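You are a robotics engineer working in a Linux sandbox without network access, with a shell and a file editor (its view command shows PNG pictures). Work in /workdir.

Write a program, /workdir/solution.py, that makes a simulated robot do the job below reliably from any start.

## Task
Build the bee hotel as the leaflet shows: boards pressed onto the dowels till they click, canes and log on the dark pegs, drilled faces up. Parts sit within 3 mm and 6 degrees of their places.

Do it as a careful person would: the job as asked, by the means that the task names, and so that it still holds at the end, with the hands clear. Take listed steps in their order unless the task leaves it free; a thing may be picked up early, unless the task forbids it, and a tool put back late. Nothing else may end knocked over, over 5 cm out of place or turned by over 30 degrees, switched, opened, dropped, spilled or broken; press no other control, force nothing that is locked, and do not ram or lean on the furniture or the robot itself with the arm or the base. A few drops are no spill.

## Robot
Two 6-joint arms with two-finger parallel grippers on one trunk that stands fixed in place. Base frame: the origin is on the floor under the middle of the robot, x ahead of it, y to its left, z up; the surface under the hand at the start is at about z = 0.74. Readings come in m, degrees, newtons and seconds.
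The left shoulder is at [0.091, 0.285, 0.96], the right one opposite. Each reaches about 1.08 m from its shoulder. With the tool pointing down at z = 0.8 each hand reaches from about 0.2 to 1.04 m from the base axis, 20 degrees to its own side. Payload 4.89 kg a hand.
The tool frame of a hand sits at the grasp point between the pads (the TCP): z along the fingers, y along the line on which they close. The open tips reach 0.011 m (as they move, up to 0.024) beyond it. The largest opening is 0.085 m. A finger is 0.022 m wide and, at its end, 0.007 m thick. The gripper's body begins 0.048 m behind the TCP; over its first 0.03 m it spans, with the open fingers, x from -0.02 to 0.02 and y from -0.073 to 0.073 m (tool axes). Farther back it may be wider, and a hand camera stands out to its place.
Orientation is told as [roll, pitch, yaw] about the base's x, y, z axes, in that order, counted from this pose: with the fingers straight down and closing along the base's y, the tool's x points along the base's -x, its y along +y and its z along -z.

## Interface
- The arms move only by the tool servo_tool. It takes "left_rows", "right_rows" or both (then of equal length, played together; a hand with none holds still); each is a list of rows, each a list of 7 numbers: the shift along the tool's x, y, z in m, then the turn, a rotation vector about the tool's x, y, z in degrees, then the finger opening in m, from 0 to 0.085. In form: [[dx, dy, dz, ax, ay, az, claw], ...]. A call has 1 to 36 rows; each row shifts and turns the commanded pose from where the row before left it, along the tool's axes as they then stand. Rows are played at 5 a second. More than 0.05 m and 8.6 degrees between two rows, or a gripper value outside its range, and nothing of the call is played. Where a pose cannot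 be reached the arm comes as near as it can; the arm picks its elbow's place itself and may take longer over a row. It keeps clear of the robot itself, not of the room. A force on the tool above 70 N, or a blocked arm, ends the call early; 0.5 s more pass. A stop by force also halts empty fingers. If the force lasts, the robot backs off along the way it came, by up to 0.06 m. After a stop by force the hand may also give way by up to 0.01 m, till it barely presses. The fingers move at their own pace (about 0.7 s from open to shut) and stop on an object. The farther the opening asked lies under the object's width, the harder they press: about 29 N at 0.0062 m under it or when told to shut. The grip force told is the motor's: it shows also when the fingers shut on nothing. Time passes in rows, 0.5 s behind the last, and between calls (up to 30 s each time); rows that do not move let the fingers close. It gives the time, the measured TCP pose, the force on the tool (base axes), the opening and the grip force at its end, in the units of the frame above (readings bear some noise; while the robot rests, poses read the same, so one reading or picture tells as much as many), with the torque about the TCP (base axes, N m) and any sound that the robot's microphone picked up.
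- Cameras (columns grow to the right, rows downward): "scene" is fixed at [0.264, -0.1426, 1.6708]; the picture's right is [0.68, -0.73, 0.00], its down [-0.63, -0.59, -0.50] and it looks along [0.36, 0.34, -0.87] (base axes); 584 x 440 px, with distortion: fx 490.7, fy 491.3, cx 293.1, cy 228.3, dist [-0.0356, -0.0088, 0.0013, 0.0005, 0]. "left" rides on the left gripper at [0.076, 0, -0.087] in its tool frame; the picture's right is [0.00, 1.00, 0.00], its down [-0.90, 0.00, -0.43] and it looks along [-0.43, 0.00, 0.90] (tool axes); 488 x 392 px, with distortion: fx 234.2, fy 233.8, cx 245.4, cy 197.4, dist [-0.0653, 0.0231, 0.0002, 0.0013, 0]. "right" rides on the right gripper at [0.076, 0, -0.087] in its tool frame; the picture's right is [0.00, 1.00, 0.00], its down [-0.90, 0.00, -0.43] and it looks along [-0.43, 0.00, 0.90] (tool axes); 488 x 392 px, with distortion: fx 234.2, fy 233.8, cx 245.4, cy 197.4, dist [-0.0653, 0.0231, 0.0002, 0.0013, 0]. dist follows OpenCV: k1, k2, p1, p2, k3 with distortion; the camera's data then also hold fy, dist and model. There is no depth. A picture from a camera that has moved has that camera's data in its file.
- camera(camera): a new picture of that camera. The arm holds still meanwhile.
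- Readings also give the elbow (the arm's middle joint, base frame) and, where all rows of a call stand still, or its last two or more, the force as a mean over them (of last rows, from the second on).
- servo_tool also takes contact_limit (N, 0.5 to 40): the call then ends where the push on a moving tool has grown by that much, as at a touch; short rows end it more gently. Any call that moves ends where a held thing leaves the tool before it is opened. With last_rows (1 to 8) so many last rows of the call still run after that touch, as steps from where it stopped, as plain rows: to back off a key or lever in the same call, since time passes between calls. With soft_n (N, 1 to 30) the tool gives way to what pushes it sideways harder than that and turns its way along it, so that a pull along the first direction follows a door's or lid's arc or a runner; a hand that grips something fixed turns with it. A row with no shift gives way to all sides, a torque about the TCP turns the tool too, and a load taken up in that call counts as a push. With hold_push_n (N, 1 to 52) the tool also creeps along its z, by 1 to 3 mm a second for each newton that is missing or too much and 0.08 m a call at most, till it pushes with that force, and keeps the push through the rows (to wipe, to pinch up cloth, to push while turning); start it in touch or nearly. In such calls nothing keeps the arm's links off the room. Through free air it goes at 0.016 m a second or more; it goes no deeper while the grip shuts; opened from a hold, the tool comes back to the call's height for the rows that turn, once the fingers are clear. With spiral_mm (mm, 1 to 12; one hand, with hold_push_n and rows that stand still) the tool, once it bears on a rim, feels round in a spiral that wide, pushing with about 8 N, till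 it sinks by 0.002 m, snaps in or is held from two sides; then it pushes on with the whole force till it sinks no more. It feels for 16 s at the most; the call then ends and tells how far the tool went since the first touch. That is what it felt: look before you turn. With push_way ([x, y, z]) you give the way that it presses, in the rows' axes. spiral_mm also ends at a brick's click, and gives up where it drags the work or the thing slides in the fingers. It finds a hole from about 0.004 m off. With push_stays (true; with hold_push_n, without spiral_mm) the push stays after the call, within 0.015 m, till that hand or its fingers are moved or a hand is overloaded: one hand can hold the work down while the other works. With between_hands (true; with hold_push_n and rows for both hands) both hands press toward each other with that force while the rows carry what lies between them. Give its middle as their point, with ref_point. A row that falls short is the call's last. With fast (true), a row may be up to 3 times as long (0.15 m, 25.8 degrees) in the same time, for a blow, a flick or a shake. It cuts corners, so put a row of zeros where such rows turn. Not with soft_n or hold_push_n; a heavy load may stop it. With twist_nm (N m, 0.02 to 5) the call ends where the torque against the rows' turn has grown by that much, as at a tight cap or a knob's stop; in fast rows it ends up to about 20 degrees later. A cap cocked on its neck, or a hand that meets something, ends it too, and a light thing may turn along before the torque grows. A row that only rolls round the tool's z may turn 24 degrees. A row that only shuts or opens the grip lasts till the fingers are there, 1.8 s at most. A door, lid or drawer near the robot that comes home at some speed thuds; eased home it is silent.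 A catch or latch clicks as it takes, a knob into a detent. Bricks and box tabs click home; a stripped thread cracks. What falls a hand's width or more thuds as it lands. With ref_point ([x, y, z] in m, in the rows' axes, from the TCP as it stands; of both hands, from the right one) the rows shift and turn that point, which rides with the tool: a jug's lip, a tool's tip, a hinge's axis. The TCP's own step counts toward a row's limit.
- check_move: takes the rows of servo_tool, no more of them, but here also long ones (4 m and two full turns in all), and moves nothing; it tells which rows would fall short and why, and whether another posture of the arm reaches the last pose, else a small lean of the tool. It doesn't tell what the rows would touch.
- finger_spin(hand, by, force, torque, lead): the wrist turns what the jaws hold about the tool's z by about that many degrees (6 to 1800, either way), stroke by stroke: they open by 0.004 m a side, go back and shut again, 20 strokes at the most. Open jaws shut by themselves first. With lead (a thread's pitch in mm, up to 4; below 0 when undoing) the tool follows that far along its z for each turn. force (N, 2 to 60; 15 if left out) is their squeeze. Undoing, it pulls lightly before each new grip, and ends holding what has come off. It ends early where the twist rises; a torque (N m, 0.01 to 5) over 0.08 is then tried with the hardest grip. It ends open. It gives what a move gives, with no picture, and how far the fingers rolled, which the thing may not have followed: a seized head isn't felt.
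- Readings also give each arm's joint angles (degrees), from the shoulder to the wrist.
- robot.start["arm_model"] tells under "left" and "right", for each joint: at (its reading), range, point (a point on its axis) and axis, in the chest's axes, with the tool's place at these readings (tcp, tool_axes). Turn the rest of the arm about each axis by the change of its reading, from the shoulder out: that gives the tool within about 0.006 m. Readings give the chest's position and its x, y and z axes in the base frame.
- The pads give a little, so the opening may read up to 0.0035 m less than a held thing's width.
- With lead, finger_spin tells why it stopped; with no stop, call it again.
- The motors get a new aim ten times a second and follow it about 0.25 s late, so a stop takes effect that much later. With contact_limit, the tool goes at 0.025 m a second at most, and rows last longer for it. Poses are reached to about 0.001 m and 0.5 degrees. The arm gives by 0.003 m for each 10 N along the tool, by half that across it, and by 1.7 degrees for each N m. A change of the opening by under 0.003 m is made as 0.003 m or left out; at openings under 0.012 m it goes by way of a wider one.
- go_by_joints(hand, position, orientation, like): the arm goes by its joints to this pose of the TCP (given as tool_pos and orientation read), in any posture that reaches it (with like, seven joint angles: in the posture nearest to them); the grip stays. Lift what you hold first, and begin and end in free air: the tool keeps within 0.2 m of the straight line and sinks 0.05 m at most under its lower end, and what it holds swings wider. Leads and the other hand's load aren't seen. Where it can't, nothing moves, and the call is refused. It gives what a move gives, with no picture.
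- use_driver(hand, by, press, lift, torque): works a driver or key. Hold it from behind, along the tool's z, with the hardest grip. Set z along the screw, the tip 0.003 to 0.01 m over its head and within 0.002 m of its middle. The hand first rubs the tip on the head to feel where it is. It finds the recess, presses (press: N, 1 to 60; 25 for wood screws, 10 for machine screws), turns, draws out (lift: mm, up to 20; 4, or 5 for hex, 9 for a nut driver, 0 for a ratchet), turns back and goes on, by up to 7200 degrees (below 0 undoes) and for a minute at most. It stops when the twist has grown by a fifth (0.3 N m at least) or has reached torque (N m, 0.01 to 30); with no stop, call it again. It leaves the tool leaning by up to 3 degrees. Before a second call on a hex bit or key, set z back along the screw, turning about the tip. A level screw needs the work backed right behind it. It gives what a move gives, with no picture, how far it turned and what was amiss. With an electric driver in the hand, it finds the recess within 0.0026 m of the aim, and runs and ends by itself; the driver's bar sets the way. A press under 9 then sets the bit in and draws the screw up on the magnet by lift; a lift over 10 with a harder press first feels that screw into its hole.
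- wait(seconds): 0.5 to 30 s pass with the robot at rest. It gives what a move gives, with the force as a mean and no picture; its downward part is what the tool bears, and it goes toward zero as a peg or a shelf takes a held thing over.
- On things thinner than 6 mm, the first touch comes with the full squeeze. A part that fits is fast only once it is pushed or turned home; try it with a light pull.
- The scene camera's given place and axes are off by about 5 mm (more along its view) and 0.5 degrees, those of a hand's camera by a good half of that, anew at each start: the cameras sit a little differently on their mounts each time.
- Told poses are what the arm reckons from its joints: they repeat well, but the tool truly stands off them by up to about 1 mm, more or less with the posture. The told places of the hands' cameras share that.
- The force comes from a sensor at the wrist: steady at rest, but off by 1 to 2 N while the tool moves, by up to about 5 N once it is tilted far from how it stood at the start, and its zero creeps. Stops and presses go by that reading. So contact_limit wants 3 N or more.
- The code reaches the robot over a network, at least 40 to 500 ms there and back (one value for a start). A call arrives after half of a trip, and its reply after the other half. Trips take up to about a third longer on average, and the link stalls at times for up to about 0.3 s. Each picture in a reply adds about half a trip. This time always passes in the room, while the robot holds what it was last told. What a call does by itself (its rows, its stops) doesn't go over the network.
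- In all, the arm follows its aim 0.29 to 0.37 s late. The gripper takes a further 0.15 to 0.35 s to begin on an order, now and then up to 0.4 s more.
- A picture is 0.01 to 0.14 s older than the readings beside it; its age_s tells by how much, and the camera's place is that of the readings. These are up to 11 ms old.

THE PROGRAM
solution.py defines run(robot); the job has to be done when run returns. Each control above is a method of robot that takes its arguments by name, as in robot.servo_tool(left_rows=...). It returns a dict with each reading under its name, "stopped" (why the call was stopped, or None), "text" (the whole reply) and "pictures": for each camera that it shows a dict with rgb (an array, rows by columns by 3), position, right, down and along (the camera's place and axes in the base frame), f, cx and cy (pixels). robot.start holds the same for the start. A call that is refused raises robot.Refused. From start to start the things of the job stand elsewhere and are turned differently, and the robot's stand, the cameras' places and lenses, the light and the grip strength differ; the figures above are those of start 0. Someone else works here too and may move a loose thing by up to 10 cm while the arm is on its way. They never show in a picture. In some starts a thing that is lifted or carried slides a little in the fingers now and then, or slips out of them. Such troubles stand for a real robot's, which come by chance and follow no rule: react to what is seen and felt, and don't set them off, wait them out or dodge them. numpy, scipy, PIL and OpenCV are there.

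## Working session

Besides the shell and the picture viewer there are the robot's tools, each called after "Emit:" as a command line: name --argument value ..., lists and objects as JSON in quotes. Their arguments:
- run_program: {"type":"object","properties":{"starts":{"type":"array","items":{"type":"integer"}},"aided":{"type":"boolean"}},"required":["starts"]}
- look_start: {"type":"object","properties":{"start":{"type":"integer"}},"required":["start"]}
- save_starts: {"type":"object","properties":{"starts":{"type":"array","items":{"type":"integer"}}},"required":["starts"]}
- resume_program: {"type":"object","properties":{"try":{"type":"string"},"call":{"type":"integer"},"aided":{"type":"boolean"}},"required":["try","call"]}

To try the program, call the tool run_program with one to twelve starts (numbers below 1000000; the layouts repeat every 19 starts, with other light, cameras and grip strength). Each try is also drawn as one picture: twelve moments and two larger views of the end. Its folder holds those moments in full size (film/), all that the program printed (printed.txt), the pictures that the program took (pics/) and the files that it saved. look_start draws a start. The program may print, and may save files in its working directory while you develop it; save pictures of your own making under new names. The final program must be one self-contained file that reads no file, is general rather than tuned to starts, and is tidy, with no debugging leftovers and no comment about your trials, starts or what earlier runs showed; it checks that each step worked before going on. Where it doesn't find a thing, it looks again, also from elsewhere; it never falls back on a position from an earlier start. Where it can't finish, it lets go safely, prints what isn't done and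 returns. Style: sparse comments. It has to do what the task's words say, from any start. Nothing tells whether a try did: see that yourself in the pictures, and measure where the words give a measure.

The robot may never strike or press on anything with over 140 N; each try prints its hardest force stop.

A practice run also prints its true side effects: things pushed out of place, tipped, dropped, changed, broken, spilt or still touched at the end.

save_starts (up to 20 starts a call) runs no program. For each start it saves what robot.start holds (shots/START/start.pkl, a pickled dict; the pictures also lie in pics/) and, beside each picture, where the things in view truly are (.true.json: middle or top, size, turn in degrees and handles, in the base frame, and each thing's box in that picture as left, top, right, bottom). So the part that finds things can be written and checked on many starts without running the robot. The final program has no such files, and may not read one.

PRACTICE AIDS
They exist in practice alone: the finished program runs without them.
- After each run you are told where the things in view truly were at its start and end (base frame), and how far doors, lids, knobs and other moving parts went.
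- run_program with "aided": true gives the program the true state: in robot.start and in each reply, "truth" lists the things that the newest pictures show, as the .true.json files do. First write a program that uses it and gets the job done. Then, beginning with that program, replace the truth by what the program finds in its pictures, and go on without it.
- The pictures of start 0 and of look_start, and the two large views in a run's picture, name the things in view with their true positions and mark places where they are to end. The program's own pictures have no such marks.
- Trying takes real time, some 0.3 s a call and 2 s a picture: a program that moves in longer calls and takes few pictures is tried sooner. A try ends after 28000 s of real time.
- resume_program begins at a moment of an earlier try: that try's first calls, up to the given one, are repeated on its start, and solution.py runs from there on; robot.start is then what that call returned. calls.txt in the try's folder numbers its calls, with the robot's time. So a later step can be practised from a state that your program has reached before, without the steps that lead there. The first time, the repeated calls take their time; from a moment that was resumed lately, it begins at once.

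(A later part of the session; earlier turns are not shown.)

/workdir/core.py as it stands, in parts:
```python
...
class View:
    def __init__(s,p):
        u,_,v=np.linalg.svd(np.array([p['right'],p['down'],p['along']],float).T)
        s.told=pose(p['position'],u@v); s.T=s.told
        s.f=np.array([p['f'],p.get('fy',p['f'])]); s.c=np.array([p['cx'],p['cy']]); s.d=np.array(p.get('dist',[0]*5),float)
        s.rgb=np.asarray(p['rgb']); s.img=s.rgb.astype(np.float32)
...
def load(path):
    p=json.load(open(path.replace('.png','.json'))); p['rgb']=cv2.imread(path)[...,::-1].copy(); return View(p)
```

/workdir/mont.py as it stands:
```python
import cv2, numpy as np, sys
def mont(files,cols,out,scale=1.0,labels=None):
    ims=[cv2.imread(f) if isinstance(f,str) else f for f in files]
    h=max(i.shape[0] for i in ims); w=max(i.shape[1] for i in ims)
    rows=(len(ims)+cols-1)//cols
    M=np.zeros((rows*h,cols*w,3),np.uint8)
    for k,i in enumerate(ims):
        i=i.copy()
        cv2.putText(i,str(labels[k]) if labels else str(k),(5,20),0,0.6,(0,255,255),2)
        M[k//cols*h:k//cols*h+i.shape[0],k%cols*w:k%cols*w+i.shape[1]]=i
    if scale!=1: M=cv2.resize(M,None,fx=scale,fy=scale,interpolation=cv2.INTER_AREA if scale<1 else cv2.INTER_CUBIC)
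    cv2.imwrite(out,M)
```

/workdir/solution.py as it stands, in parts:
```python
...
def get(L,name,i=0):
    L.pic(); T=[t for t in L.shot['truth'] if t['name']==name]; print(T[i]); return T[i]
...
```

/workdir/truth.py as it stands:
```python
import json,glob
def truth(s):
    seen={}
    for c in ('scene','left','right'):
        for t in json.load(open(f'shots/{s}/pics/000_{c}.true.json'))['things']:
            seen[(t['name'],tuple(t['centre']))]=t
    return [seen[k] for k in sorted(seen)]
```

```bash
cd /workdir; mkdir -p src; cat > src/a_geom.py <<'E'
"""Builds the bee hotel in the leaflet's order, finding every part with the hand cameras."""
import functools
import itertools

import cv2
import numpy as np
from scipy.spatial.transform import Rotation

# ---------------------------------------------------------------- poses

MM = 0.001
TABLE = 0.74
UP = np.array([0.0, 0.0, 1.0])
DOWN = np.diag([-1.0, 1.0, -1.0])


def pose(p=(0, 0, 0), R=None):
    T = np.eye(4)
    T[:3, 3] = p
    if R is not None:
        T[:3, :3] = R
    return T


def turn(axes, degrees):
    return Rotation.from_euler(axes, degrees, degrees=True).as_matrix()


def flat(x, y, z, degrees=0.0):
    return pose((x, y, z), turn("z", degrees))


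def nudge(v):
    return pose(v[:3], Rotation.from_rotvec(v[3:]).as_matrix())


def twist(T):
    return np.r_[T[:3, 3], Rotation.from_matrix(T[:3, :3]).as_rotvec()]


def inv(T):
    return pose(-T[:3, :3].T @ T[:3, 3], T[:3, :3].T)


def apply(T, P):
    return np.asarray(P, float) @ T[:3, :3].T + T[:3, 3]


def shifted(T, v):
    return pose(v) @ T


def raised(T, dz):
    return shifted(T, dz * UP)


def unit(v):
    return v / np.maximum(np.linalg.norm(v, axis=-1, keepdims=True), 1e-12)


def heading(v):
    return np.degrees(np.arctan2(v[1], v[0]))


def wrap(degrees, period=360):
    return (degrees + period / 2) % period - period / 2


def angle(a, b):
    return np.degrees(np.arccos(np.clip(unit(a) @ unit(b), -1, 1)))


# ---------------------------------------------------------------- shapes


class Solid:
    """A prism over an anticlockwise outline; levels are (height, scale) pairs. Given in mm."""

    def __init__(self, outline, levels, colour=None, smooth=False, axes=np.eye(3)):
        outline = np.asarray(outline, float)
        n, m, middle = len(outline), len(levels), outline.mean(0)
        rings = [np.c_[middle + (outline - middle) * k, np.full(n, z)] for z, k in levels]
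        V = np.concatenate(rings) * MM
        i = np.arange(n)
        j = (i + 1) % n
        sides = [unit(np.cross(V[k * n + j] - V[k * n + i], V[k * n + n + i] - V[k * n + i])) for k in range(m - 1)]
        normals = np.r_[np.concatenate(sides), [-UP, UP]]
        self.depths = (normals * np.r_[V[:-n], V[[0, -1]]]).sum(1)
        self.normals, self.corners = normals @ axes.T, V @ axes.T
        foot, top = np.full(n, len(normals) - 2), np.full(n, len(normals) - 1)
        edges = []
        for k in range(m):
            below, above = (k * n - n + i if k else foot), (k * n + i if k < m - 1 else top)
            edges.append(np.c_[k * n + i, k * n + j, below, above, np.full(n, 0 < k < m - 1)])
            if k < m - 1:
                edges.append(np.c_[k * n + j, k * n + n + j, k * n + i, k * n + j, np.full(n, smooth)])
        self.edges = np.concatenate(edges)
        self.colour = colour
        self.middle = self.corners.mean(0)
        self.radius = np.linalg.norm(self.corners - self.middle, axis=1).max()

    def hit(self, eye, rays, grow):
        """How far along each ray from the eye the solid begins; inf where it is missed."""
        out = np.full(len(rays), np.inf)
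        along = (rays @ (self.middle - eye) / (rays * rays).sum(1)).clip(0)
        miss = np.linalg.norm(eye + rays * along[:, None] - self.middle, axis=1)
        near = np.flatnonzero(miss < self.radius + 2 * abs(grow))
        if len(near):
            slope = rays[near] @ self.normals.T
            slope[np.abs(slope) < 1e-12] = 1e-12
            t = (self.depths + grow - self.normals @ eye) / slope
            enter, leave = np.where(slope < 0, t, 0).max(1).clip(0), np.where(slope > 0, t, np.inf).min(1)
            out[near] = np.where(enter < leave, enter, np.inf)
        return out


class Shape:
    """Solids, and drilled holes that show only as outlines."""

    def __init__(self, solids, holes=()):
        self.solids, self.holes = list(solids), list(holes)
        ends, planes, soft = [], [], []
        for solid in self.solids + self.holes:
            e = solid.edges
            if solid in self.holes:
                e = e[e[:, 3] == len(solid.normals) - 1][:, [0, 1, 3, 3, 4]]
            ends.append(solid.corners[e[:, :2]])
            planes.append(np.c_[solid.normals, solid.depths][e[:, 2:4]])
            soft.append(e[:, 4] > 0)
        self.ends, self.planes, self.soft = map(np.concatenate, (ends, planes, soft))
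        self.corners = np.concatenate([s.corners for s in self.solids])
        self.middle = (self.corners.min(0) + self.corners.max(0)) / 2
        self.radius = np.linalg.norm(self.corners - self.middle, axis=1).max()
        self.wire = self.along(np.ones(len(self.ends), bool), 4 * MM)[0]

    def along(self, chosen, step):
        a, d = self.ends[chosen, 0], self.ends[chosen, 1] - self.ends[chosen, 0]
        length = np.linalg.norm(d, axis=1)
        end = np.cumsum(length)
        s = np.arange(step / 2, length.sum(), step)
        k = np.searchsorted(end, s).clip(0, len(end) - 1)
        return a[k] + d[k] * (1 - (end[k] - s) / length[k])[:, None], unit(d[k])

    def outline(self, eye, step):
        """Points and directions along the edges that face the eye."""
        front = self.planes[..., :3] @ eye > self.planes[..., 3]
        return self.along(np.where(self.soft, front[:, 0] ^ front[:, 1], front.any(1)), step)

    def hit(self, eye, rays, grow=0.0):
        return np.min([s.hit(eye, rays, grow) for s in self.solids], axis=0)

    def distance(self, P):
        return min((P @ s.normals.T - s.depths).max(1).min() for s in self.solids)


def gap(a, Ta, b, Tb, enough=0.03):
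    """About the least distance between two shapes, up to enough; below 0 where they overlap."""
    T = inv(Ta) @ Tb
    least = enough
    for one, other, into in ((a, b, T), (b, a, inv(T))):
        P = apply(into, other.wire)
        P = P[np.linalg.norm(P - one.middle, axis=1) < one.radius + enough]
        if not len(P):
            break
        least = min(least, one.distance(P))
    return least


def box(lx, ly, z0, z1, colour=None, x=0, y=0, degrees=0):
    outline = np.array([[-1, -1], [1, -1], [1, 1], [-1, 1]]) * [lx / 2, ly / 2]
    return Solid(outline @ turn("z", degrees)[:2, :2].T + [x, y], [(z0, 1), (z1, 1)], colour)


def rod(diameter, levels, colour=None, x=0, y=0, n=12):
    a = np.arange(n) * 2 * np.pi / n
    r = diameter / 2 / np.cos(np.pi / n) ** 0.6
    return Solid(np.c_[x + r * np.cos(a), y + r * np.sin(a)], levels, colour, smooth=True)


def hole(diameter, x=0, y=0):
    return rod(diameter, [(84.9, 1), (85.1, 1)], "hole", x, y)


def tip(opening):
    """How far the finger tips reach beyond the TCP."""
    return 0.024 - 0.057 * (1 - np.sqrt(1 - ((opening / 2 - 0.006) / 0.057) ** 2))


@functools.lru_cache(None)
def gripper(opening_mm, whole=False):
    h, t = opening_mm / 2, tip(opening_mm * MM) / MM
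    across = np.array([[0, 0, 1.0], [1, 0, 0], [0, 1, 0]])
    profiles = [
        ([(h, t - 41), (h + 7, t - 41), (h + 7, t), (h, t)], 11),
        ([(h + 7, t - 45), (h + 14, t - 45), (h + 14, t - 7), (h + 7, t - 7)], 8),
        ([(h, t - 56), (h + 36, t - 56), (h + 33, t - 47), (h + 16, t - 40), (h, t - 40)], 14),
        ([(7, -100), (76, -100), (76, -78), (h + 36, t - 54), (h, t - 54), (7, -82)], 18),
    ]
    solids = [Solid(p, [(-w, 1), (w, 1)], axes=turn("z", a) @ across) for p, w in profiles for a in (0, 180)]
    solids.append(Solid([(-45, -100), (45, -100), (28, -54), (16, -48), (-16, -48), (-28, -54)], [(-22, 1), (22, 1)], axes=across))
    if whole:
        solids += [rod(90, [(-290, 1), (-85, 1)]), box(55, 40, -120, -72, x=73), box(28, 50, -130, -75, x=-42)]
    return Shape(solids)


# ---------------------------------------------------------------- the kit

SIZE = {
    "cane": (18, 18, 85),
    "log": (44, 44, 85),
    "block": (47, 47, 85),
    "cross": (95, 12, 70),
    "side": (104, 12, 70),
    "roof": (100, 12, 100),
}
ROUND = ("cane", "log")
DOWEL_SPAN = {"cross": 28, "side": 38, "roof": 33}
PLATE = 0.012
PIN = 0.016


def spot(x, y, degrees=0):
    return flat(x * MM, y * MM, 0, degrees)


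# Places on the back board's upper face; y points to the ridge.
PLACES = (
    [("cane", spot(x, -8.5)) for x in (-38, -19, 0, 19, 38)]
    + [("cross", spot(0, y)) for y in (-24.5, 7.5, -84.5)]
    + [("side", spot(x, -38.5, 90)) for x in (-54, 54)]
    + [("block", spot(x, -54.5)) for x in (-23.75, 23.75)]
    + [("log", spot(0, 38.3))]
    + [("cane", spot(x, 24.4)) for x in (-33.45, 33.45)]
    + [("roof", spot(39.95 * s, 42.5, -45 * s)) for s in (-1, 1)]
)


def make_shapes():
    tall = [(0, 1), (85, 1)]
    grid = itertools.product((-1, 0, 1), repeat=2)
    spokes = np.radians(np.arange(0, 360, 60))
    shapes = {kind: Shape([box(*SIZE[kind][:2], 0, SIZE[kind][2], kind)]) for kind in DOWEL_SPAN}
    shapes["cane"] = Shape([rod(18, tall, "cane", n=16)], [hole(11)])
    shapes["log"] = Shape([rod(44, tall, "log", n=24)], [hole(7)])
    shapes["block"] = Shape([box(47, 47, 0, 85, "block")], [hole(6 if i * j else 8, 14 * i, 14 * j) for i, j in grid])
    half = [(60, -90.5), (60, 14), (71.1, 2.9), (79.6, 11.4)]
    plate = half + [(0, 91)] + [(-x, y) for x, y in half[::-1]]
    solids = [Solid(plate, [(-12, 1), (0, 1)], "cross"), box(12, 12, 0, 100, "roof", 0, 82.5, 45)]
    for kind, T in PLACES:
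        if kind in ROUND:
            solids.append(rod(9.7, [(0, 1), (12, 1), (16, 0.5)], "peg", *T[:2, 3] / MM))
        elif kind in DOWEL_SPAN:
            for s in (-1, 1):
                x, y, _ = apply(T, (s * DOWEL_SPAN[kind] * MM, 0, 0)) / MM
                solids.append(rod(6, [(0, 1), (12, 1), (14.5, 0.6)], "dowel", x, y, 8))
    shapes["back"] = Shape(solids)
    return shapes


SHAPES = make_shapes()


class Thing:
    def __init__(self, kind, T, floor=TABLE):
        self.kind, self.T, self.floor, self.shape = kind, T, floor, SHAPES[kind]

    @property
    def middle(self):
        return apply(self.T, self.shape.middle)

E
cat > src/b_view.py <<'E'

# ---------------------------------------------------------------- pictures

MOUNT = pose((0.076, 0, -0.087), turn("zy", [90, -25.42]))


class View:
    """A hand camera's picture, with the pose and opening of that hand."""

    def __init__(self, picture, opening, fix):
        u, _, v = np.linalg.svd(np.array([picture["right"], picture["down"], picture["along"]], float).T)
        self.told, self.fix = pose(picture["position"], u @ v), fix
        self.tool = self.told @ inv(MOUNT)
        self.hand = gripper(round(opening / MM))
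        self.focal = np.array([picture["f"], picture.get("fy", picture["f"])])
        self.centre = np.array([picture["cx"], picture["cy"]])
        self.dist = np.array(picture.get("dist", np.zeros(5)), float)
        self.rgb = np.asarray(picture["rgb"], np.float32)[..., :3]
        self.size = np.array(self.rgb.shape[1::-1])

    @property
    def T(self):
        return self.told @ self.fix

    def project(self, P):
        T = self.T
        c = (P - T[:3, 3]) @ T[:3, :3]
        depth = np.maximum(c[..., 2], 1e-3)
        x, y = c[..., 0] / depth, c[..., 1] / depth
        r = np.minimum(x * x + y * y, 4)
        k1, k2, p1, p2, k3 = self.dist
        g = 1 + r * (k1 + r * (k2 + r * k3))
        uv = [x * g + 2 * p1 * x * y + p2 * (r + 2 * x * x), y * g + p1 * (r + 2 * y * y) + 2 * p2 * x * y]
        return np.stack(uv, -1) * self.focal + self.centre

    def sees(self, P, blockers=(), grow=0.5 * MM):
        """Which points are in the picture, and not behind the hand or a blocker."""
        uv = self.project(P)
        seen = ((uv > 3) & (uv < self.size - 4)).all(1)
        eye = self.T[:3, 3]
        for shape, T, by in [(self.hand, self.tool, 0.5 * MM)] + [(s, T, grow) for s, T in blockers]:
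            if seen.any():
                seen[seen] = shape.hit(apply(inv(T), eye), (P[seen] - eye) @ T[:3, :3], by) > 1
        return seen

    def edges(self, shape, T, blockers, floor, pixels=2.5):
        """The shape's visible edges as points and directions in its own frame."""
        eye = apply(inv(T), self.T[:3, 3])
        P, D = shape.outline(eye, pixels * np.linalg.norm(eye - shape.middle) / self.focal[0])
        W = apply(T, P)
        keep = (W[:, 2] > floor + 2 * MM) & self.sees(W, blockers)
        if keep.any():
            keep[keep] = shape.hit(eye, P[keep] - eye, -0.2 * MM) > 1
        return P[keep], D[keep]

    def match(self, W, directions, reach):
        """Looks across each edge point for a step in colour: normals, places along them, strengths."""
        uv = self.project(W)
        tangent = unit(self.project(W + 1e-4 * directions) - uv)
        normal = tangent[:, ::-1] * [1, -1]
        offsets = np.arange(-reach - 1.5, reach + 1.6, 0.5)
        line = uv[:, None] + offsets[:, None] * normal[:, None]
        profile = sum(sample(self.rgb, line + k * tangent[:, None], cv2.INTER_CUBIC) for k in (-1, 0, 1)) / 3
        step = profile[:, 4:] - profile[:, :-4] + profile[:, 3:-1] - profile[:, 1:-3]
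        g = np.linalg.norm(step, axis=2) / np.sqrt(profile[:, 2:-2].clip(0).sum(2) + 40)
        offsets = offsets[3:-3]
        peaks = (g[:, 1:-1] > g[:, :-2]) & (g[:, 1:-1] >= g[:, 2:])
        k = np.argmax(peaks * g[:, 1:-1] * np.exp(-((offsets / reach) ** 2)), 1)
        i = np.arange(len(k))
        a, b, c = g[i, k], g[i, k + 1], g[i, k + 2]
        found = peaks[i, k]
        offset = offsets[k] + 0.25 * (a - c) / np.minimum(a - 2 * b + c, -1e-6)
        return normal, (uv * normal).sum(1) + offset * found, found * np.clip((b - 0.4) / 1.2, 0, 1)

    def errors(self, W, normal, target):
        """Pixel errors across the edges, and their gradients by the points."""
        here = (self.project(W) * normal).sum(1)
        gradient = np.stack([(self.project(W + d) * normal).sum(1) - here for d in np.eye(3) * 1e-5], 1) / 1e-5
        return here - target, gradient


def sample(image, uv, mode=cv2.INTER_LINEAR):
    uv = uv.astype(np.float32)
    return cv2.remap(image, uv[..., 0], uv[..., 1], mode, borderMode=cv2.BORDER_REPLICATE)


def freedom(mm, degrees):
    return np.r_[np.array(mm) * MM, np.radians(degrees)]


RESTING = freedom((30, 30, 0.5), (0.1, 0.1, 20))
HELD = freedom((8, 0.5, 8), (0.4, 10, 0.4))
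LOOSE = freedom((10, 10, 10), (10, 10, 10))
CAMERA = freedom((3, 3, 3), (0.4, 0.4, 0.4))


def levers(W, gradient, frame):
    return np.c_[gradient @ frame[:3, :3], np.cross(W - frame[:3, 3], gradient) @ frame[:3, :3]]


def fit(thing, views, others=(), free=RESTING, frame=None, reaches=(6, 4, 2.5, 1.5), calibrate=False):
    """Moves the thing's outline onto the edges in the views: its pose, and the share of edges that agree.

    free is the expected error along and about the axes of frame. With calibrate, the views' common
    camera correction is refined in place as well.
    """
    frame = pose(thing.middle) if frame is None else frame
    others = [o for o in others if o is not thing]
    spread = np.r_[free, CAMERA if calibrate else np.full(6, 1e-9)]
    v = np.r_[np.zeros(6), twist(views[0].fix) if calibrate else np.zeros(6)]
    T, share = thing.T, 0.0
    for reach in reaches:
        found = []
        for view in views:
            P, D = view.edges(thing.shape, T, [(o.shape, o.T) for o in others], thing.floor)
            if len(P):
                found.append((view, P, *view.match(apply(T, P), D @ T[:3, :3].T, reach)))
        if sum(len(f[1]) for f in found) < 12:
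            return thing.T, 0.0
        strength = np.concatenate([f[4] for f in found])
        for _ in range(4):
            errors, rows = [], []
            for view, P, normal, target, _ in found:
                W = apply(T, P)
                error, gradient = view.errors(W, normal, target)
                errors.append(error)
                rows.append(np.c_[levers(W, gradient, frame), -levers(W, gradient, view.T)])
            error, J = np.concatenate(errors), np.concatenate(rows) * spread
            weight = strength / (1 + (error / (0.3 * reach)) ** 2) / (0.5 * reach) ** 2
            v -= spread * np.linalg.solve(J.T * weight @ J + np.eye(12), J.T @ (weight * error) + v / spread)
            T = frame @ nudge(v[:6]) @ inv(frame) @ thing.T
            if calibrate:
                views[0].fix[:] = nudge(v[6:])
        share = float(np.mean(strength * (np.abs(error) < 0.9)))
    return T, share

E
cat > src/d_arm.py <<'E'

# ---------------------------------------------------------------- arms

OPEN = 0.085


class Trouble(Exception):
    """A step did not go as it should."""


class Arm:
    def __init__(self, robot, name):
        self.robot, self.name = robot, name
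        self.side = 1 if name == "left" else -1
        self.fix = np.eye(4)
        self.claw = OPEN
        self.read(robot.start)
        model = robot.start["arm_model"][name]
        chest = pose(robot.start["chest position"], np.array(robot.start["chest axes"]).T)
        points, across = np.array(model["point"]), np.array(model["axis"][1])
        in_plane = points - np.outer(points @ across, across)
        self.base = apply(chest, points[0])
        self.length = sum(np.linalg.norm(in_plane[b] - in_plane[a]) for a, b in ((1, 3), (3, 4)))
        self.offset = abs((points[5] - points[0]) @ across)
        wrist = model["tcp"] - points[5]
        self.wrist, self.hand = abs(wrist @ model["axis"][5]), abs(wrist @ model["axis"][6])

    def read(self, reply):
        self.reply = reply
        self.T = pose(reply[self.name + "_tool_pos"], turn("xyz", reply[self.name + "_orientation"]) @ DOWN)
        self.force = np.array(reply[self.name + "_ft_force"])
        self.opening = reply[self.name + "_finger_gap"]
        return reply

    def posture(self, T):
        """For a tool pose: the arm's spare length, its heading and the roll of its last joint."""
        w = T[:3, 3] - self.hand * T[:3, 2] - self.base
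        swing = np.arctan2(w[1], w[0]) + self.side * np.arcsin(min(self.offset / np.hypot(w[0], w[1]), 1))
        across = np.array([-np.sin(swing), np.cos(swing), 0])
        ahead = unit(np.cross(T[:3, 2], across))
        spare = self.length - np.linalg.norm(w - self.wrist * ahead + self.side * self.offset * across)
        return spare, np.degrees(swing), np.degrees(np.arctan2(-ahead @ T[:3, 1], -ahead @ T[:3, 0]))

    def reaches(self, *poses, spare=0.015):
        return all(p[0] > spare and abs(p[2]) < 166 for p in map(self.posture, poses))

    def split(self, T):
        """A pose as position, lean and a yaw that is unwound like the last joint."""
        axis = np.cross(-UP, T[:3, 2])
        lean = unit(axis) * np.radians(angle(-UP, T[:3, 2]))
        _, swing, roll = self.posture(T)
        yaw = heading(Rotation.from_rotvec(-lean).apply(-T[:3, 0]))
        return np.r_[T[:3, 3], lean, swing + roll + wrap(yaw - swing - roll)]

    def play(self, rows, **options):
        rows = [[float(x) for x in row] for row in rows]
        return self.read(self.robot.servo_tool(**{self.name + "_rows": rows}, **options))

    def move(self, *targets, claw=None, pace=0.04, **options):
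        """Goes straight from target to target, easing off at each. Returns why it stopped, if it did."""
        self.claw = self.claw if claw is None else float(np.clip(claw, 0, OPEN))
        path = [self.T]
        for target in targets:
            a, b = self.split(path[-1]), self.split(target)
            degrees = np.degrees(np.linalg.norm(b[3:6] - a[3:6])) + abs(b[6] - a[6])
            n = int(np.ceil(max(np.linalg.norm(b[:3] - a[:3]) / pace, degrees / 8, 1)))
            steps = np.r_[0.35, 0.7, np.ones(n - 2), 0.7, 0.35] if n > 2 and pace > 0.01 else np.ones(n)
            for c in a + np.outer(np.cumsum(steps) / steps.sum(), b - a):
                path.append(pose(c[:3], Rotation.from_rotvec(c[3:6]).as_matrix() @ turn("z", c[6]) @ DOWN))
        rows = [np.r_[twist(inv(p) @ q) * np.repeat([1, 180 / np.pi], 3), self.claw] for p, q in zip(path, path[1:])]
        for first in range(0, len(rows), 36):
            stopped = self.play(rows[first:first + 36], **options)["stopped"]
            if stopped:
                return stopped
        return None

    def grip(self, claw):
        self.claw = float(np.clip(claw, 0, OPEN))
        self.play([[0, 0, 0, 0, 0, 0, self.claw]] * 2)

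    def look(self):
        view = View(self.robot.camera(camera=self.name)["pictures"][self.name], self.opening, self.fix)
        self.T = view.tool
        return view

E
cat > dev.py <<'E'
import json as _json
def load_view(path,opening=0.085,fix=None):
    p=_json.load(open(path.replace('.png','.json'))); p['rgb']=cv2.imread(path)[...,::-1].copy()
    return View(p,opening,np.eye(4) if fix is None else fix)
def from_truth(t):
    kind=[k for k in SHAPES if k in t['name']][0]
    c=t['centre']
    if kind=='back': return Thing(kind,flat(c[0],c[1],TABLE+PLATE,t['yaw']))
    return Thing(kind,flat(c[0],c[1],t['foot_top_z'][0],t['yaw']+(90 if kind=='side' else 0)),0.772 if kind in DOWEL_SPAN else t['foot_top_z'][0])
def overlay(view,things,scale=2,others=None,crop=None):
    im=cv2.resize(view.rgb.astype(np.uint8)[...,::-1],None,fx=scale,fy=scale,interpolation=cv2.INTER_CUBIC)
    for t in things:
        P,D=view.edges(t.shape,t.T,[(o.shape,o.T) for o in (others or things) if o is not t],t.floor)
        if len(P):
            for p in (view.project(apply(t.T,P))+.5)*scale: cv2.circle(im,(int(p[0]),int(p[1])),scale//4,(255,255,0),-1)
    if crop: im=im[crop[1]*scale:crop[3]*scale,crop[0]*scale:crop[2]*scale]
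    return im
def show(T):
    e=Rotation.from_matrix(T[:3,:3]).as_euler('xyz',degrees=True)
    return '[%.1f %.1f %.1f | %.2f %.2f %.2f]'%(*T[:3,3]*1000,*e)
def tshow(T):
    v=twist(T); return '[%.2f %.2f %.2f | %.2f %.2f %.2f]'%(*v[:3]*1000,*np.degrees(v[3:]))
E
cat > lib.py <<'E'
import glob as _g
for _f in sorted(_g.glob('/workdir/src/*.py'))+['/workdir/dev.py']: exec(compile(open(_f).read(),_f,'exec'))
from mont import mont
from truth import truth
import glob,time,pickle
np.set_printoptions(suppress=True,precision=4,linewidth=160)
E
cat > t4.py <<'E'
from lib import *
print(MOUNT)
f=sorted(glob.glob('runs/005_start0/pics/*_left.png'))[2:]
th=[from_truth(t) for t in truth(0)]
back=th[0]
for sel in (range(21),(0,3,12),(0,4,13),(1,6,15),(0,3,12,2)):
    fix=np.eye(4); V=[load_view(f[i],fix=fix) for i in sel]; b=from_truth(truth(0)[0])
    t0=time.time(); T,s=fit(b,V,th[1:],calibrate=True,reaches=(6,4,3,2,1.5)); print(show(T),s,tshow(fix),time.time()-t0)
    if len(sel)>10: good=fix.copy(); back.T=T
V=[load_view(x,fix=good) for x in f]
for v in V[:21:2]:
    T,s=fit(back,[v],th); print(show(T),round(s,2))
out=[]
for t in th[1:]:
    vs=[v for v in V[21:] if np.linalg.norm(v.T[:2,3]-t.T[:2,3])<0.16]
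    if not vs: continue
    T0=t.T; t.T,s=fit(t,vs,th); print(t.kind,len(vs),tshow(inv(T0)@t.T),round(s,2),[round(fit(t,[v],th)[1],2) for v in vs])
mont([overlay(V[i],th,3,crop=(130,30,340,250)) for i in (23,25,35,27,31,34)],3,'tmp/m0.png')
class Rb: start=pickle.load(open('shots/0/start.pkl','rb'))
for n in ('left','right'):
    a=Arm(Rb,n); print(a.base,a.length,a.offset,a.wrist,a.hand,a.posture(a.T),a.split(a.T))
E
python3 t4.py
```

```text
[[ 0.     -0.9032 -0.4293  0.076 ]
 [ 1.      0.      0.      0.    ]
 [ 0.     -0.4293  0.9032 -0.087 ]
 [ 0.      0.      0.      1.    ]]
[677.4 280.0 752.1 | -0.09 0.01 -78.30] 0.9073554873466492 [0.06 -0.12 -3.16 | 0.16 0.02 0.15] 1.8387374877929688
[677.3 280.0 751.9 | -0.12 -0.01 -78.26] 0.9149327278137207 [0.19 0.47 -3.09 | 0.31 -0.01 0.10] 0.2633066177368164
[677.5 280.1 752.0 | -0.05 0.04 -78.55] 0.9139723777770996 [-0.06 -0.39 -3.03 | 0.10 0.02 0.40] 0.26317763328552246
[677.3 280.0 751.0 | -0.03 -0.03 -78.51] 0.9174830913543701 [0.38 -0.60 -1.70 | 0.12 -0.09 0.39] 0.26229047775268555
[677.3 280.0 752.1 | -0.14 0.02 -78.27] 0.9158695340156555 [-0.19 0.37 -3.38 | 0.26 0.07 0.12] 0.3402986526489258
[677.5 280.2 751.9 | -0.11 -0.02 -78.31] 0.91
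[677.6 280.0 751.7 | -0.15 -0.04 -78.40] 0.93
[677.4 280.0 752.3 | -0.09 0.06 -78.30] 0.9
[677.5 280.4 752.3 | -0.11 -0.01 -78.32] 0.92
[676.9 279.5 752.1 | -0.06 -0.03 -78.39] 0.95
[677.4 280.1 751.7 | -0.15 0.06 -78.33] 0.92
[677.3 280.0 751.9 | -0.14 0.08 -78.30] 0.92
[677.5 280.1 751.8 | -0.12 0.03 -78.25] 0.9
[677.2 280.2 752.0 | -0.10 0.02 -78.28] 0.91
[677.4 280.0 752.3 | -0.06 -0.01 -78.22] 0.9
[677.2 279.9 752.1 | -0.11 0.02 -78.19] 0.9
cane 3 [-0.82 0.44 -0.05 | 0.02 0.02 10.72] 0.84 [0.94, 0.96, 0.83]
cane 5 [-1.21 0.37 -0.14 | -0.06 0.02 3.01] 0.93 [0.95, 0.95, 0.91, 0.0, 0.0]
cane 7 [-0.49 0.64 -0.15 | -0.01 -0.05 4.28] 0.93 [0.92, 0.97, 0.96, 0.87, 0.0, 0.96, 0.94]
cane 4 [-0.75 -0.17 -0.03 | -0.07 -0.03 2.67] 0.9 [0.9, 0.95, 0.97, 0.0]
cane 7 [-0.32 0.20 -0.18 | -0.01 -0.00 -2.79] 0.9 [0.97, 0.96, 0.96, 0.97, 0.0, 0.97, 0.87]
cross 4 [-0.68 0.12 -0.02 | 0.06 0.01 -0.12] 0.97 [1.0, 0.98, 0.95, 1.0]
cross 3 [-0.01 0.28 0.21 | -0.02 -0.01 -0.16] 0.95 [1.0, 0.98, 0.92]
cross 3 [-0.23 0.24 -0.17 | -0.01 -0.02 -0.22] 0.99 [1.0, 0.99, 1.0]
block 4 [-0.74 -0.84 0.06 | 0.02 -0.05 0.03] 0.93 [0.0, 0.94, 0.92, 0.93]
log 6 [-0.28 -0.57 -0.04 | 0.05 0.04 8.77] 0.79 [0.96, 0.94, 0.97, 0.9, 0.94, 0.88]
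roof 3 [-0.97 0.42 -0.12 | -0.07 -0.05 0.28] 0.98 [0.97, 0.99, 1.0]
roof 4 [-0.95 0.67 -0.49 | 0.07 -0.03 0.35] 0.99 [1.0, 0.99, 0.99, 0.99]
side 3 [0.21 0.73 0.29 | -0.01 0.01 -0.32] 0.94 [0.89, 1.0, 0.92]
side 4 [0.32 0.88 0.23 | -0.04 -0.01 -0.33] 0.88 [0.72, 1.0, 0.8, 0.98]
[0.0602 0.42   0.96  ] 0.8170387478879679 0.13400424 0.09999680999999995 0.24207539999999997 (np.float64(0.346958302945337), np.float64(12.829780147678274), np.float64(-12.929761116316252)) [ 0.5096  0.385   1.0517  0.      0.0017 -0.     -0.1   ]
[ 0.06 -0.42  0.96] 0.8169414457235147 0.13397668999999998 0.10008186000000001 0.24205796 (np.float64(0.19827343502080963), np.float64(11.863047369308328), np.float64(-11.96304736930833)) [ 0.6261 -0.1642  1.0732  0.     -0.      0.     -0.1   ]
```

View /workdir/tmp/m0.png

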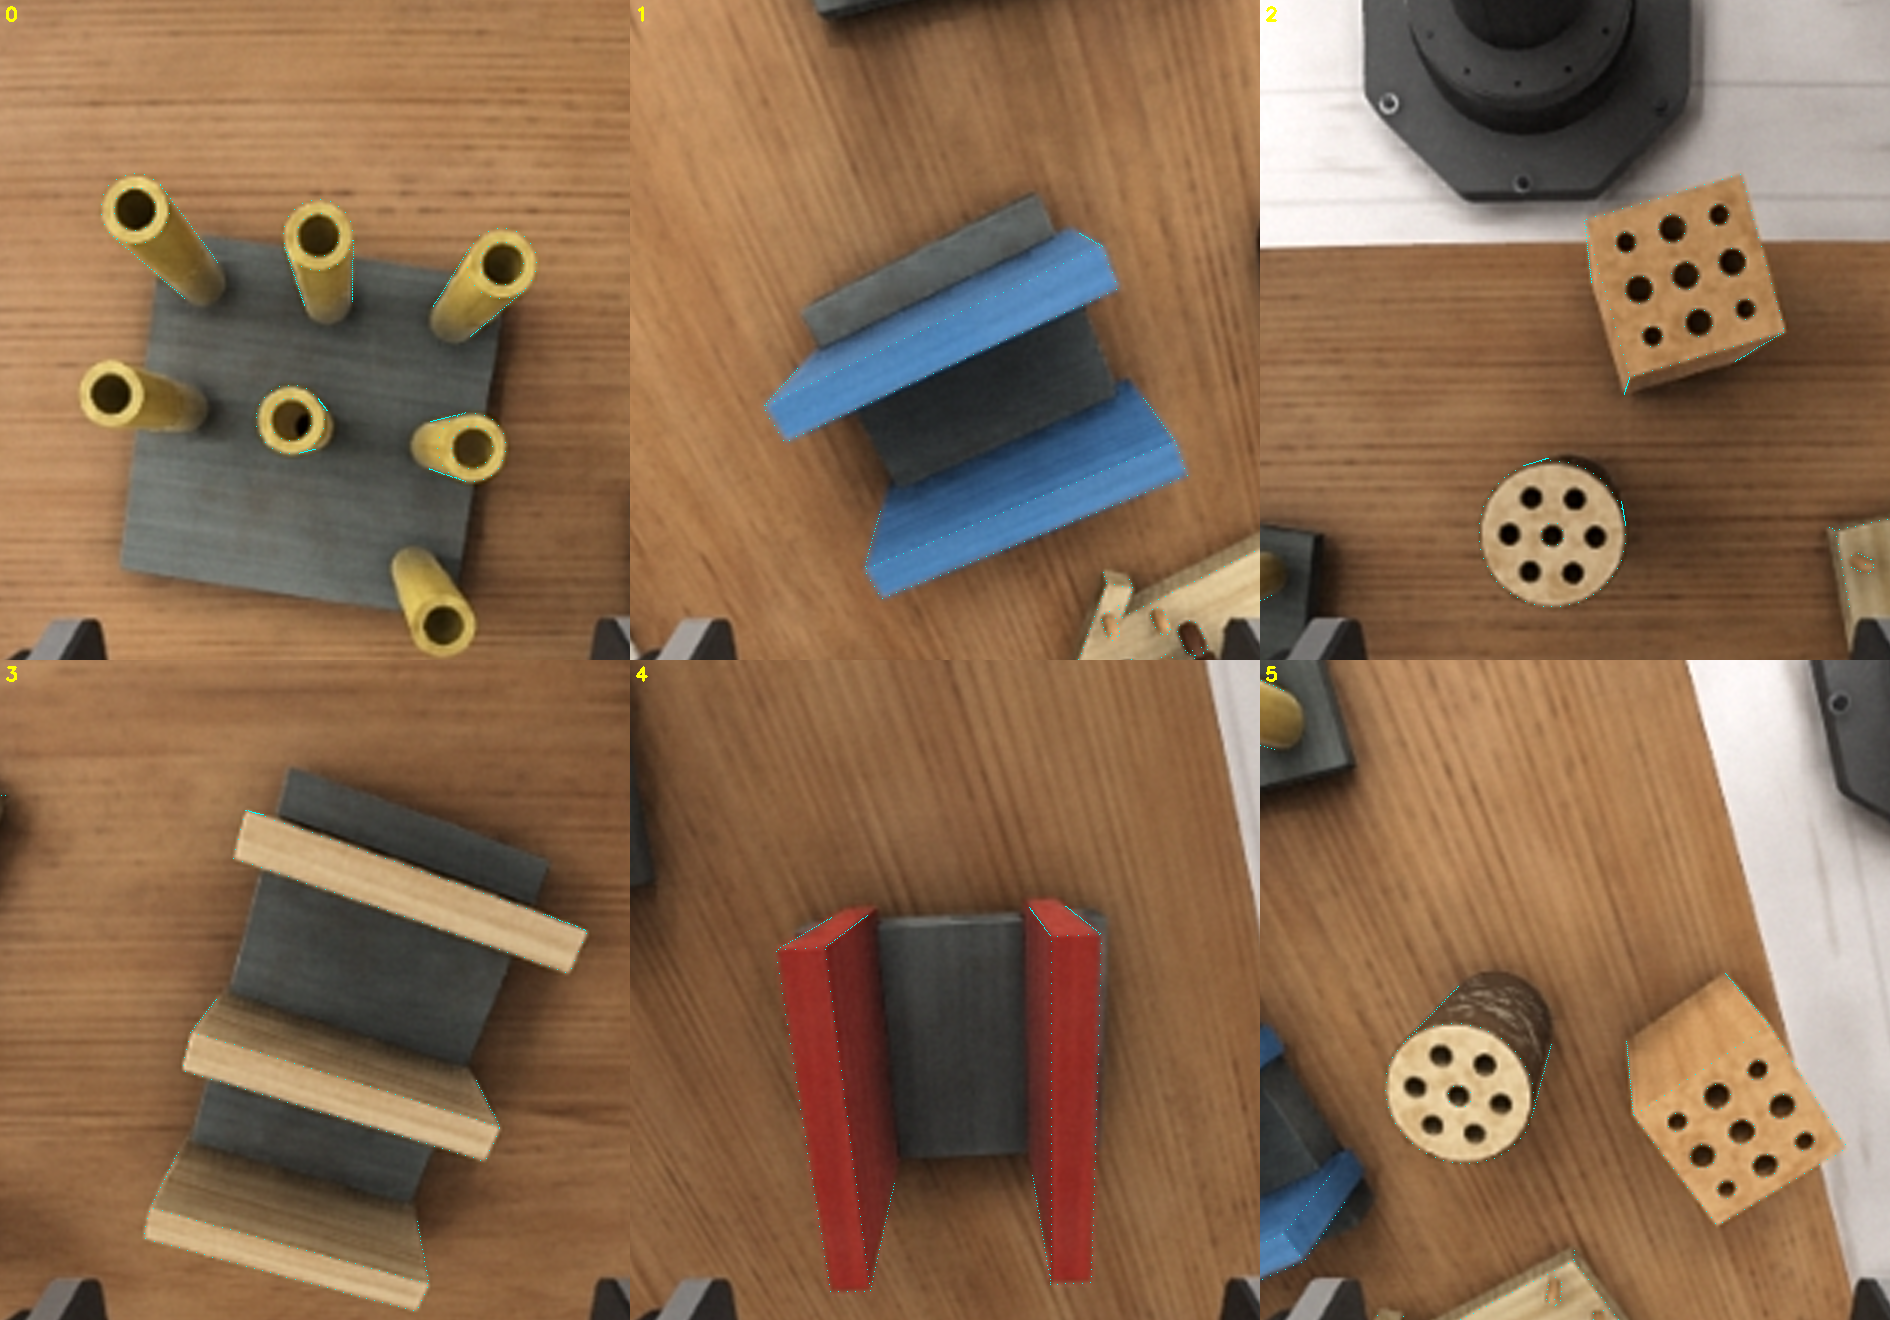

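```bash
cd /workdir; python3 - <<'E'
s=open('src/b_view.py').read()
s=s.replace("""        tangent = unit(self.project(W + 1e-4 * directions) - uv)
""","""        tangent = self.project(W + 1e-4 * directions) - uv
        stretch = np.linalg.norm(tangent, axis=1) * np.linalg.norm(W - self.T[:3, 3], axis=1) / (1e-4 * self.focal[0])
        tangent = unit(tangent)
""").replace("found * np.clip((b - 0.4) / 1.2, 0, 1)","found * np.clip((b - 0.4) / 1.2, 0, 1), stretch.clip(0, 1)").replace("normals, places along them, strengths.","normals, places along them, strengths, weights.")
s=s.replace("        strength = np.concatenate([f[4] for f in found])\n","        strength, length = (np.concatenate([f[k] for f in found]) for k in (4, 5))\n").replace("normal, target, _ in found","normal, target, *_ in found").replace("weight = strength / (1","weight = strength * length / (1").replace("float(np.mean(strength * (np.abs(error) < 0.9)))","float(np.average(strength * (np.abs(error) < 0.9), weights=length))")
open('src/b_view.py','w').write(s)
E
cat > exp1.py <<'E'
def note(a,tag):
    o=a.reply
    print('  ',tag,o['clock'],show(a.T@pose(R=DOWN)),'F',a.force,'g',a.opening,o[a.name+'_finger_force'],[l[:150] for l in o['text'].split('\n') if not l.startswith(('left','right','clock','chest'))])
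def aim(P,d,yaw,pitch=0):
    R=turn('xyz',(0,pitch,yaw))@DOWN
    r=R@MOUNT[:3,:3]@unit(np.array([0,-0.15,1]))
    return pose(np.array(P)-d*r-R@MOUNT[:3,3],R)
class X:
    def __init__(s,robot,resume=False):
        s.robot=robot; s.L=Arm(robot,'left'); s.R=Arm(robot,'right'); s.placed=[]
        if resume: return
        s.th=[from_truth(t) for t in robot.start['truth']]
        s.back=[t for t in s.th if t.kind=='back'][0]
        c=[t for t in s.th if t.kind=='cane']
        c.sort(key=lambda t:t.T[0,3]); 
        for p in ((0.651,-0.132),(0.712,-0.045)): s.th.append(Thing('cane',flat(*p,0.752),0.752))
    def hotel(s):
        return s.placed
    def calibrate(s):
        L=s.L; V=[]
        s.R.move(pose((0.45,-0.5,1.1),DOWN))
        for yaw,pitch in ((-75,0),(0,-12),(0,15),(100,0)):
            L.move(aim(s.back.T[:3,3],0.25,yaw,pitch)); V.append(L.look())
        s.back.T,sh=fit(s.back,V,s.th,calibrate=True,reaches=(6,4,3,2,1.5)); print('cal',show(s.back.T),sh,tshow(L.fix))
    def see_hotel(s,v,held=None):
        sol=list(SHAPES['back'].solids)
        T,sh=fit(s.back,[v],s.th+s.placed+([held] if held else []),reaches=(8,5,3,1.5))
        d=T@inv(s.back.T); print('   hotel',show(T),round(sh,2))
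        if sh>0.5:
            for t in s.placed: t.T=d@t.T
            s.back.T=T
    def see_held(s,v,t,H):
        t.T=v.tool@H; t.floor=0
        T,sh=fit(t,[v],s.placed+[s.back],HELD,v.tool@pose((0,0,0.015)),reaches=(6,4,2.5,1.5))
        print('   held',tshow(inv(H)@inv(v.tool)@T),round(sh,2)); t.T=T
        return inv(v.tool)@T
    def pick(s,t,depth,dx,Tplace,close_deg):
        L=s.L; lx,w,h=np.array(SIZE[t.kind])*MM
        H=pose((dx,0,tip(w)-depth+h),DOWN)
        L.move(pose((*L.T[:2,3],1.0),L.T[:3,:3]))
        yaws=[heading(t.T[:3,0])+k for k in ((0,180) if t.kind in DOWEL_SPAN else (0,90,180,270))]
        if t.kind=='cane': yaws=[-9,-9+180]
        if t.kind=='log': yaws=[-27]
        yaws.sort(key=lambda y:abs(wrap(y)))
        yaw=yaws[0]
        if t.kind=='block' and t.T[0,3]<0.6: yaw=[y for y in yaws if abs(wrap(y-16))<20][0]
        G=flat(*t.T[:3,3],yaw)@inv(H)
        L.move(pose((*G[:2,3],1.0),G[:3,:3]),pose((*G[:2,3],t.T[2,3]+h+0.06),G[:3,:3]),claw=w+0.018)
        v=L.look(); T0=t.T; t.T,sh=fit(t,[v],s.th); print('pick',t.kind,show(t.T),round(sh,2))
        if t.kind not in ROUND: yaw+=wrap(heading(t.T[:3,0])-heading(T0[:3,0]))
        G=flat(*t.T[:3,3],yaw)@inv(H)
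        L.move(raised(G,depth+0.005)); L.move(G,pace=0.015); note(L,'at')
        L.grip(0); note(L,'gripped')
        H=inv(L.T)@flat(*t.T[:3,3],yaw); H[1,3]=0; H[:3,:3]=DOWN
        s.th.remove(t)
        L.move(raised(L.T,0.03),pace=0.008); note(L,'lifted')
        L.move(pose((*G[:2,3],0.88+H[2,3]),G[:3,:3]))
        return H
    def hover(s,t,H,place,z,off,close_deg):
        L=s.L
        if s.flip is None:
            s.flip=min((0,180),key=lambda k:abs(L.posture(s.back.T@place@flat(0,0,0,close_deg+k)@inv(H))[2]))
        goal=lambda z,off: s.back.T@pose((*off,z))@place@flat(0,0,0,close_deg+s.flip)
        if L.T[2,3]-H[2,3]>0.87: L.move(goal(0.125,off)@inv(H)); v=L.look(); s.see_hotel(v,Thing(t.kind,v.tool@H)); H=s.see_held(v,t,H)
        L.move(goal(z+0.004,off)@inv(H),pace=0.02); v=L.look(); s.see_hotel(v,Thing(t.kind,v.tool@H)); H=s.see_held(v,t,H)
        for dz in (0.002,0.001,0):
            L.move(goal(z+dz,(0,0))@inv(H)); print('   err',tshow(inv(goal(z+dz,(0,0)))@L.T@H),L.force)
        return H,goal(0,(0,0))
    def down(s,H,goal,to=-0.002,limit=5):
        L=s.L
        L.move(raised(L.T,goal[2,3]+to-(L.T@H)[2,3]),pace=0.003,contact_limit=limit); note(L,'down'); print('   err',tshow(inv(goal)@L.T@H))
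    def push(s,H,goal,forces):
        L=s.L
        for f in forces:
            L.play([[0,0,0,0,0,0,L.claw]]*5,hold_push_n=f); note(L,'push %d'%f); print('   err',tshow(inv(goal)@L.T@H))
            if 'click' in L.reply['text']: break
    def leave(s,t,goal,by=0.006):
        L=s.L
        L.grip(L.opening+by); note(L,'open')
        L.move(raised(L.T,0.06),pace=0.02)
        t.T=goal; t.floor=goal[2,3]; v=L.look(); s.placed.append(t); s.see_hotel(v)
        T,sh=fit(t,[v],s.placed+[s.back],LOOSE,t.T); print('   placed',tshow(inv(t.T)@T),round(sh,2))
    def job(s,i):
        kind,place=PLACES[i]; s.flip=None
        t=[t for t in s.th if t.kind==kind][0]
        print('=====',i,kind)
        if i<5:
            H=s.pick(t,0.028,0,place,0); H,goal=s.hover(t,H,place,0.018,(0.003,0),0); s.down(H,goal); s.leave(t,goal)
        elif i<7:
            H=s.pick(t,0.008,0,place,0); H,goal=s.hover(t,H,place,0.025,(0,-0.003 if i==5 else 0.003),0)
            s.L.grip(0.020); note(s.L,'dropped'); v=s.L.look()
            t.T=goal; T,sh=fit(t,[v],s.placed+[s.back],LOOSE,t.T,reaches=(10,6,4,2,1.5)); print('   fell',tshow(inv(t.T)@T),round(sh,2))
            s.L.move(raised(s.L.T,0.015)); s.L.grip(0)
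            H=pose((0,-0.004*np.sign((s.L.T[:3,1]@s.back.T[:3,1])*(-1 if i==5 else 1)),0.024+0.07),DOWN)
            s.L.move(raised(goal,0.02)@inv(H)); s.down(H,goal); s.push(H,goal,(10,15,20,25,30,40))
            s.L.move(raised(s.L.T,0.025)); s.leave(t,goal,0.03)
        elif i<10:
            H=s.pick(t,0.028,0,place,0) if i==7 else s.pick(t,0.028,0.012,place,0)
            if i>7: s.flip=180 if False else [k for k in (0,180) if ((s.back.T@place@flat(0,0,0,k)@inv(H))[:3,3]-(s.back.T@place)[:3,3])@s.back.T[:3,1]<0][0]
            H,goal=s.hover(t,H,place,0.017,((0,0),(-0.003,0),(0.003,0))[i-7],0); s.down(H,goal); s.push(H,goal,(10,15,20,25,30,40)); s.leave(t,goal)
def run(robot):
    x=X(robot); x.calibrate()
    for i in range(10): x.job(i)
E
cat > build.sh <<'E'
#!/bin/bash
cd /workdir; cat src/*.py "$@" > solution.py
E
chmod +x build.sh; ./build.sh dev.py exp1.py; python3 -c "exec(open('solution.py').read())"
```

```text
(no output)
```

Emit:
run_program --starts '[0]' --aided true

```text
start 0: the program ran to its end; ended at 404 s after 241 calls; force stops 0; side effects: none; picture: runs/007_start0/film.png
truly, at the start (base frame, m): back board middle [0.677, 0.279, 0.796], turned -78.0 degrees; cross board middle [0.701, 0.496, 0.783], turned -108.0 degrees; cross board middle [0.758, 0.478, 0.783], turned -108.0 degrees; cross board middle [0.815, 0.459, 0.783], turned -108.0 degrees; side board middle [0.723, 0.13, 0.783], turned -85.0 degrees; roof board middle [0.576, 0.649, 0.798], turned -108.0 degrees; side board middle [0.728, 0.07, 0.783], turned -85.0 degrees; roof board middle [0.639, 0.629, 0.798], turned -108.0 degrees; drilled block middle [0.831, 0.256, 0.782], turned -16.0 degrees; drilled block middle [0.516, 0.133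, 0.782], turned -164.0 degrees; drilled log middle [0.592, 0.094, 0.782], turned -152.0 degrees; bamboo cane middle [0.617, -0.03, 0.794], turned -99.0 degrees; bamboo cane middle [0.61, -0.078, 0.794], turned -99.0 degrees; bamboo cane middle [0.603, -0.125, 0.794], turned -99.0 degrees; bamboo cane middle [0.665, -0.037, 0.794], turned -99.0 degrees; bamboo cane middle [0.658, -0.085, 0.794], turned -99.0 degrees
truly, at the end (base frame, m): back board middle [0.681, 0.282, 0.796], turned -78.0 degrees; cross board middle [0.657, 0.277, 0.787], turned 102.0 degrees; cross board middle [0.688, 0.284, 0.787], turned 102.0 degrees; cross board middle [0.598, 0.264, 0.787], turned 102.0 degrees; side board middle [0.637, 0.33, 0.803], turned 99.0 degrees; roof board middle [0.576, 0.649, 0.798], turned -108.0 degrees; side board middle [0.654, 0.221, 0.787], turned 102.0 degrees; roof board middle [0.639, 0.629, 0.798], turned -108.0 degrees; drilled block middle [0.831, 0.256, 0.782], turned -16.0 degrees; drilled block middle [0.516, 0.133, 0.782], turned -164.0 degrees; drilled log middle [0.592, 0.094, 0.782], turned -152.0 degrees; bamboo cane middle [0.676, 0.262, 0.795], turned -157.0 degrees; bamboo cane middle [0.681, 0.243, 0.795], turned -167.0 degrees; bamboo cane middle [0.65, -0.132, 0.794], turned -99.0 degrees; bamboo cane middle [0.712, -0.044, 0.794], turned -99.0 degrees; board rack middle [0.725, 0.1, 0.753], turned 4.0 degrees
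26 0.49 0.03]
   push 30 350.6 [620.4 324.9 822.2 | 0.00 0.40 -167.90] F [-0.8 -0.2 21. ] g 0.012 28.8 []
   err [-1.96 -0.02 6.83 | -0.26 0.59 0.03]
   push 40 352.4 [620.9 325.0 806.2 | 0.10 0.50 -167.90] F [ 0.2 -2.  23.9] g 0.012 28.9 []
   err [-2.62 0.05 -9.14 | -0.16 0.69 0.03]
   open 354.5 [620.8 325.1 806.2 | 0.10 0.40 -167.90] F [-0.7 -0.5  0.4] g 0.018 0.0 []
   hotel [680.0 282.3 751.4 | -0.14 -0.17 -77.88] 0.91
   placed [-7.21 -3.34 17.77 | -1.26 1.36 -2.89] 0.83
===== 9 side
pick side [727.7 71.4 748.0 | -0.00 0.01 4.33] 1.0
   at 368.9 [739.6 72.4 813.5 | 0.00 -0.10 4.30] F [-0.8  0.   0.5] g 0.03 0.1 []
   gripped 370.5 [739.6 72.4 813.6 | 0.00 -0.10 4.30] F [-1.  -0.3  0.3] g 0.012 29.0 []
   lifted 372.2 [739.3 72.3 843.4 | 0.00 -0.10 4.30] F [-0.6  0.2 -1.1] g 0.012 28.7 []
   hotel [680.0 282.3 751.5 | -0.17 -0.16 -77.93] 0.92
   held [-0.33 0.21 0.42 | -0.02 0.28 0.12] 0.98
   hotel [680.2 282.1 751.3 | -0.18 -0.14 -77.94] 0.87
   held [-0.06 -0.17 1.10 | -0.09 -0.12 -0.01] 0.97
   err [1.74 0.17 0.94 | -0.35 -0.06 -0.24] [ 0.1 -1.4  0.3]
   err [-0.55 -0.35 -0.38 | -0.15 -0.16 -0.14] [-0.2 -0.5  0.1]
   err [0.43 0.86 0.56 | 0.25 0.04 0.36] [-0.6 -0.4  0.3]
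   down 388.2 [642.0 218.6 818.6 | 0.50 -0.30 -167.70] F [-0.1 -0.4  1.5] g 0.012 28.7 ["stopped in row 7 (left hand): the force on the tool changed by as much as was asked; the commanded pose now lies on the row's line, as far along as th"]
   err [0.04 0.69 2.86 | 0.25 0.04 0.36]
   push 10 390.0 [641.9 218.5 818.5 | 0.40 -0.20 -167.70] F [-2.7  0.2  9.9] g 0.012 28.9 []
   err [0.05 0.66 2.78 | 0.15 0.14 0.36]
   push 15 391.9 [641.9 218.5 818.4 | 0.40 -0.20 -167.70] F [-3.6  0.2 14.4] g 0.012 28.7 []
   err [0.05 0.66 2.68 | 0.15 0.14 0.36]
   push 20 393.7 [641.6 218.5 817.1 | 0.30 -0.30 -167.70] F [-4.3  0.9 17. ] g 0.012 28.6 ['heard: snap']
   err [0.45 0.48 1.36 | 0.05 0.04 0.36]
   push 25 395.5 [642.4 218.2 813.9 | 0.40 -0.10 -167.70] F [-2.7 -1.4 21. ] g 0.012 28.8 []
   err [-0.50 1.04 -1.79 | 0.15 0.24 0.36]
   push 30 397.4 [642.9 218.6 805.8 | 0.30 0.10 -167.70] F [-2.   0.5 20.6] g 0.012 28.8 []
   err [-1.32 0.63 -9.85 | 0.05 0.44 0.36]
   push 40 399.2 [643.2 218.5 789.9 | 0.30 0.20 -167.70] F [-1.3  2.8 25.1] g 0.012 28.3 []
   err [-1.76 0.75 -25.72 | 0.05 0.54 0.36]
   open 401.7 [643.3 218.5 789.9 | 0.30 0.10 -167.70] F [-0.6  0.2  0.4] g 0.018 0.1 []
   hotel [681.0 282.5 751.3 | -0.19 -0.13 -77.71] 0.86
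   placed [-2.48 -0.20 1.88 | -0.10 1.65 0.01] 0.96
```

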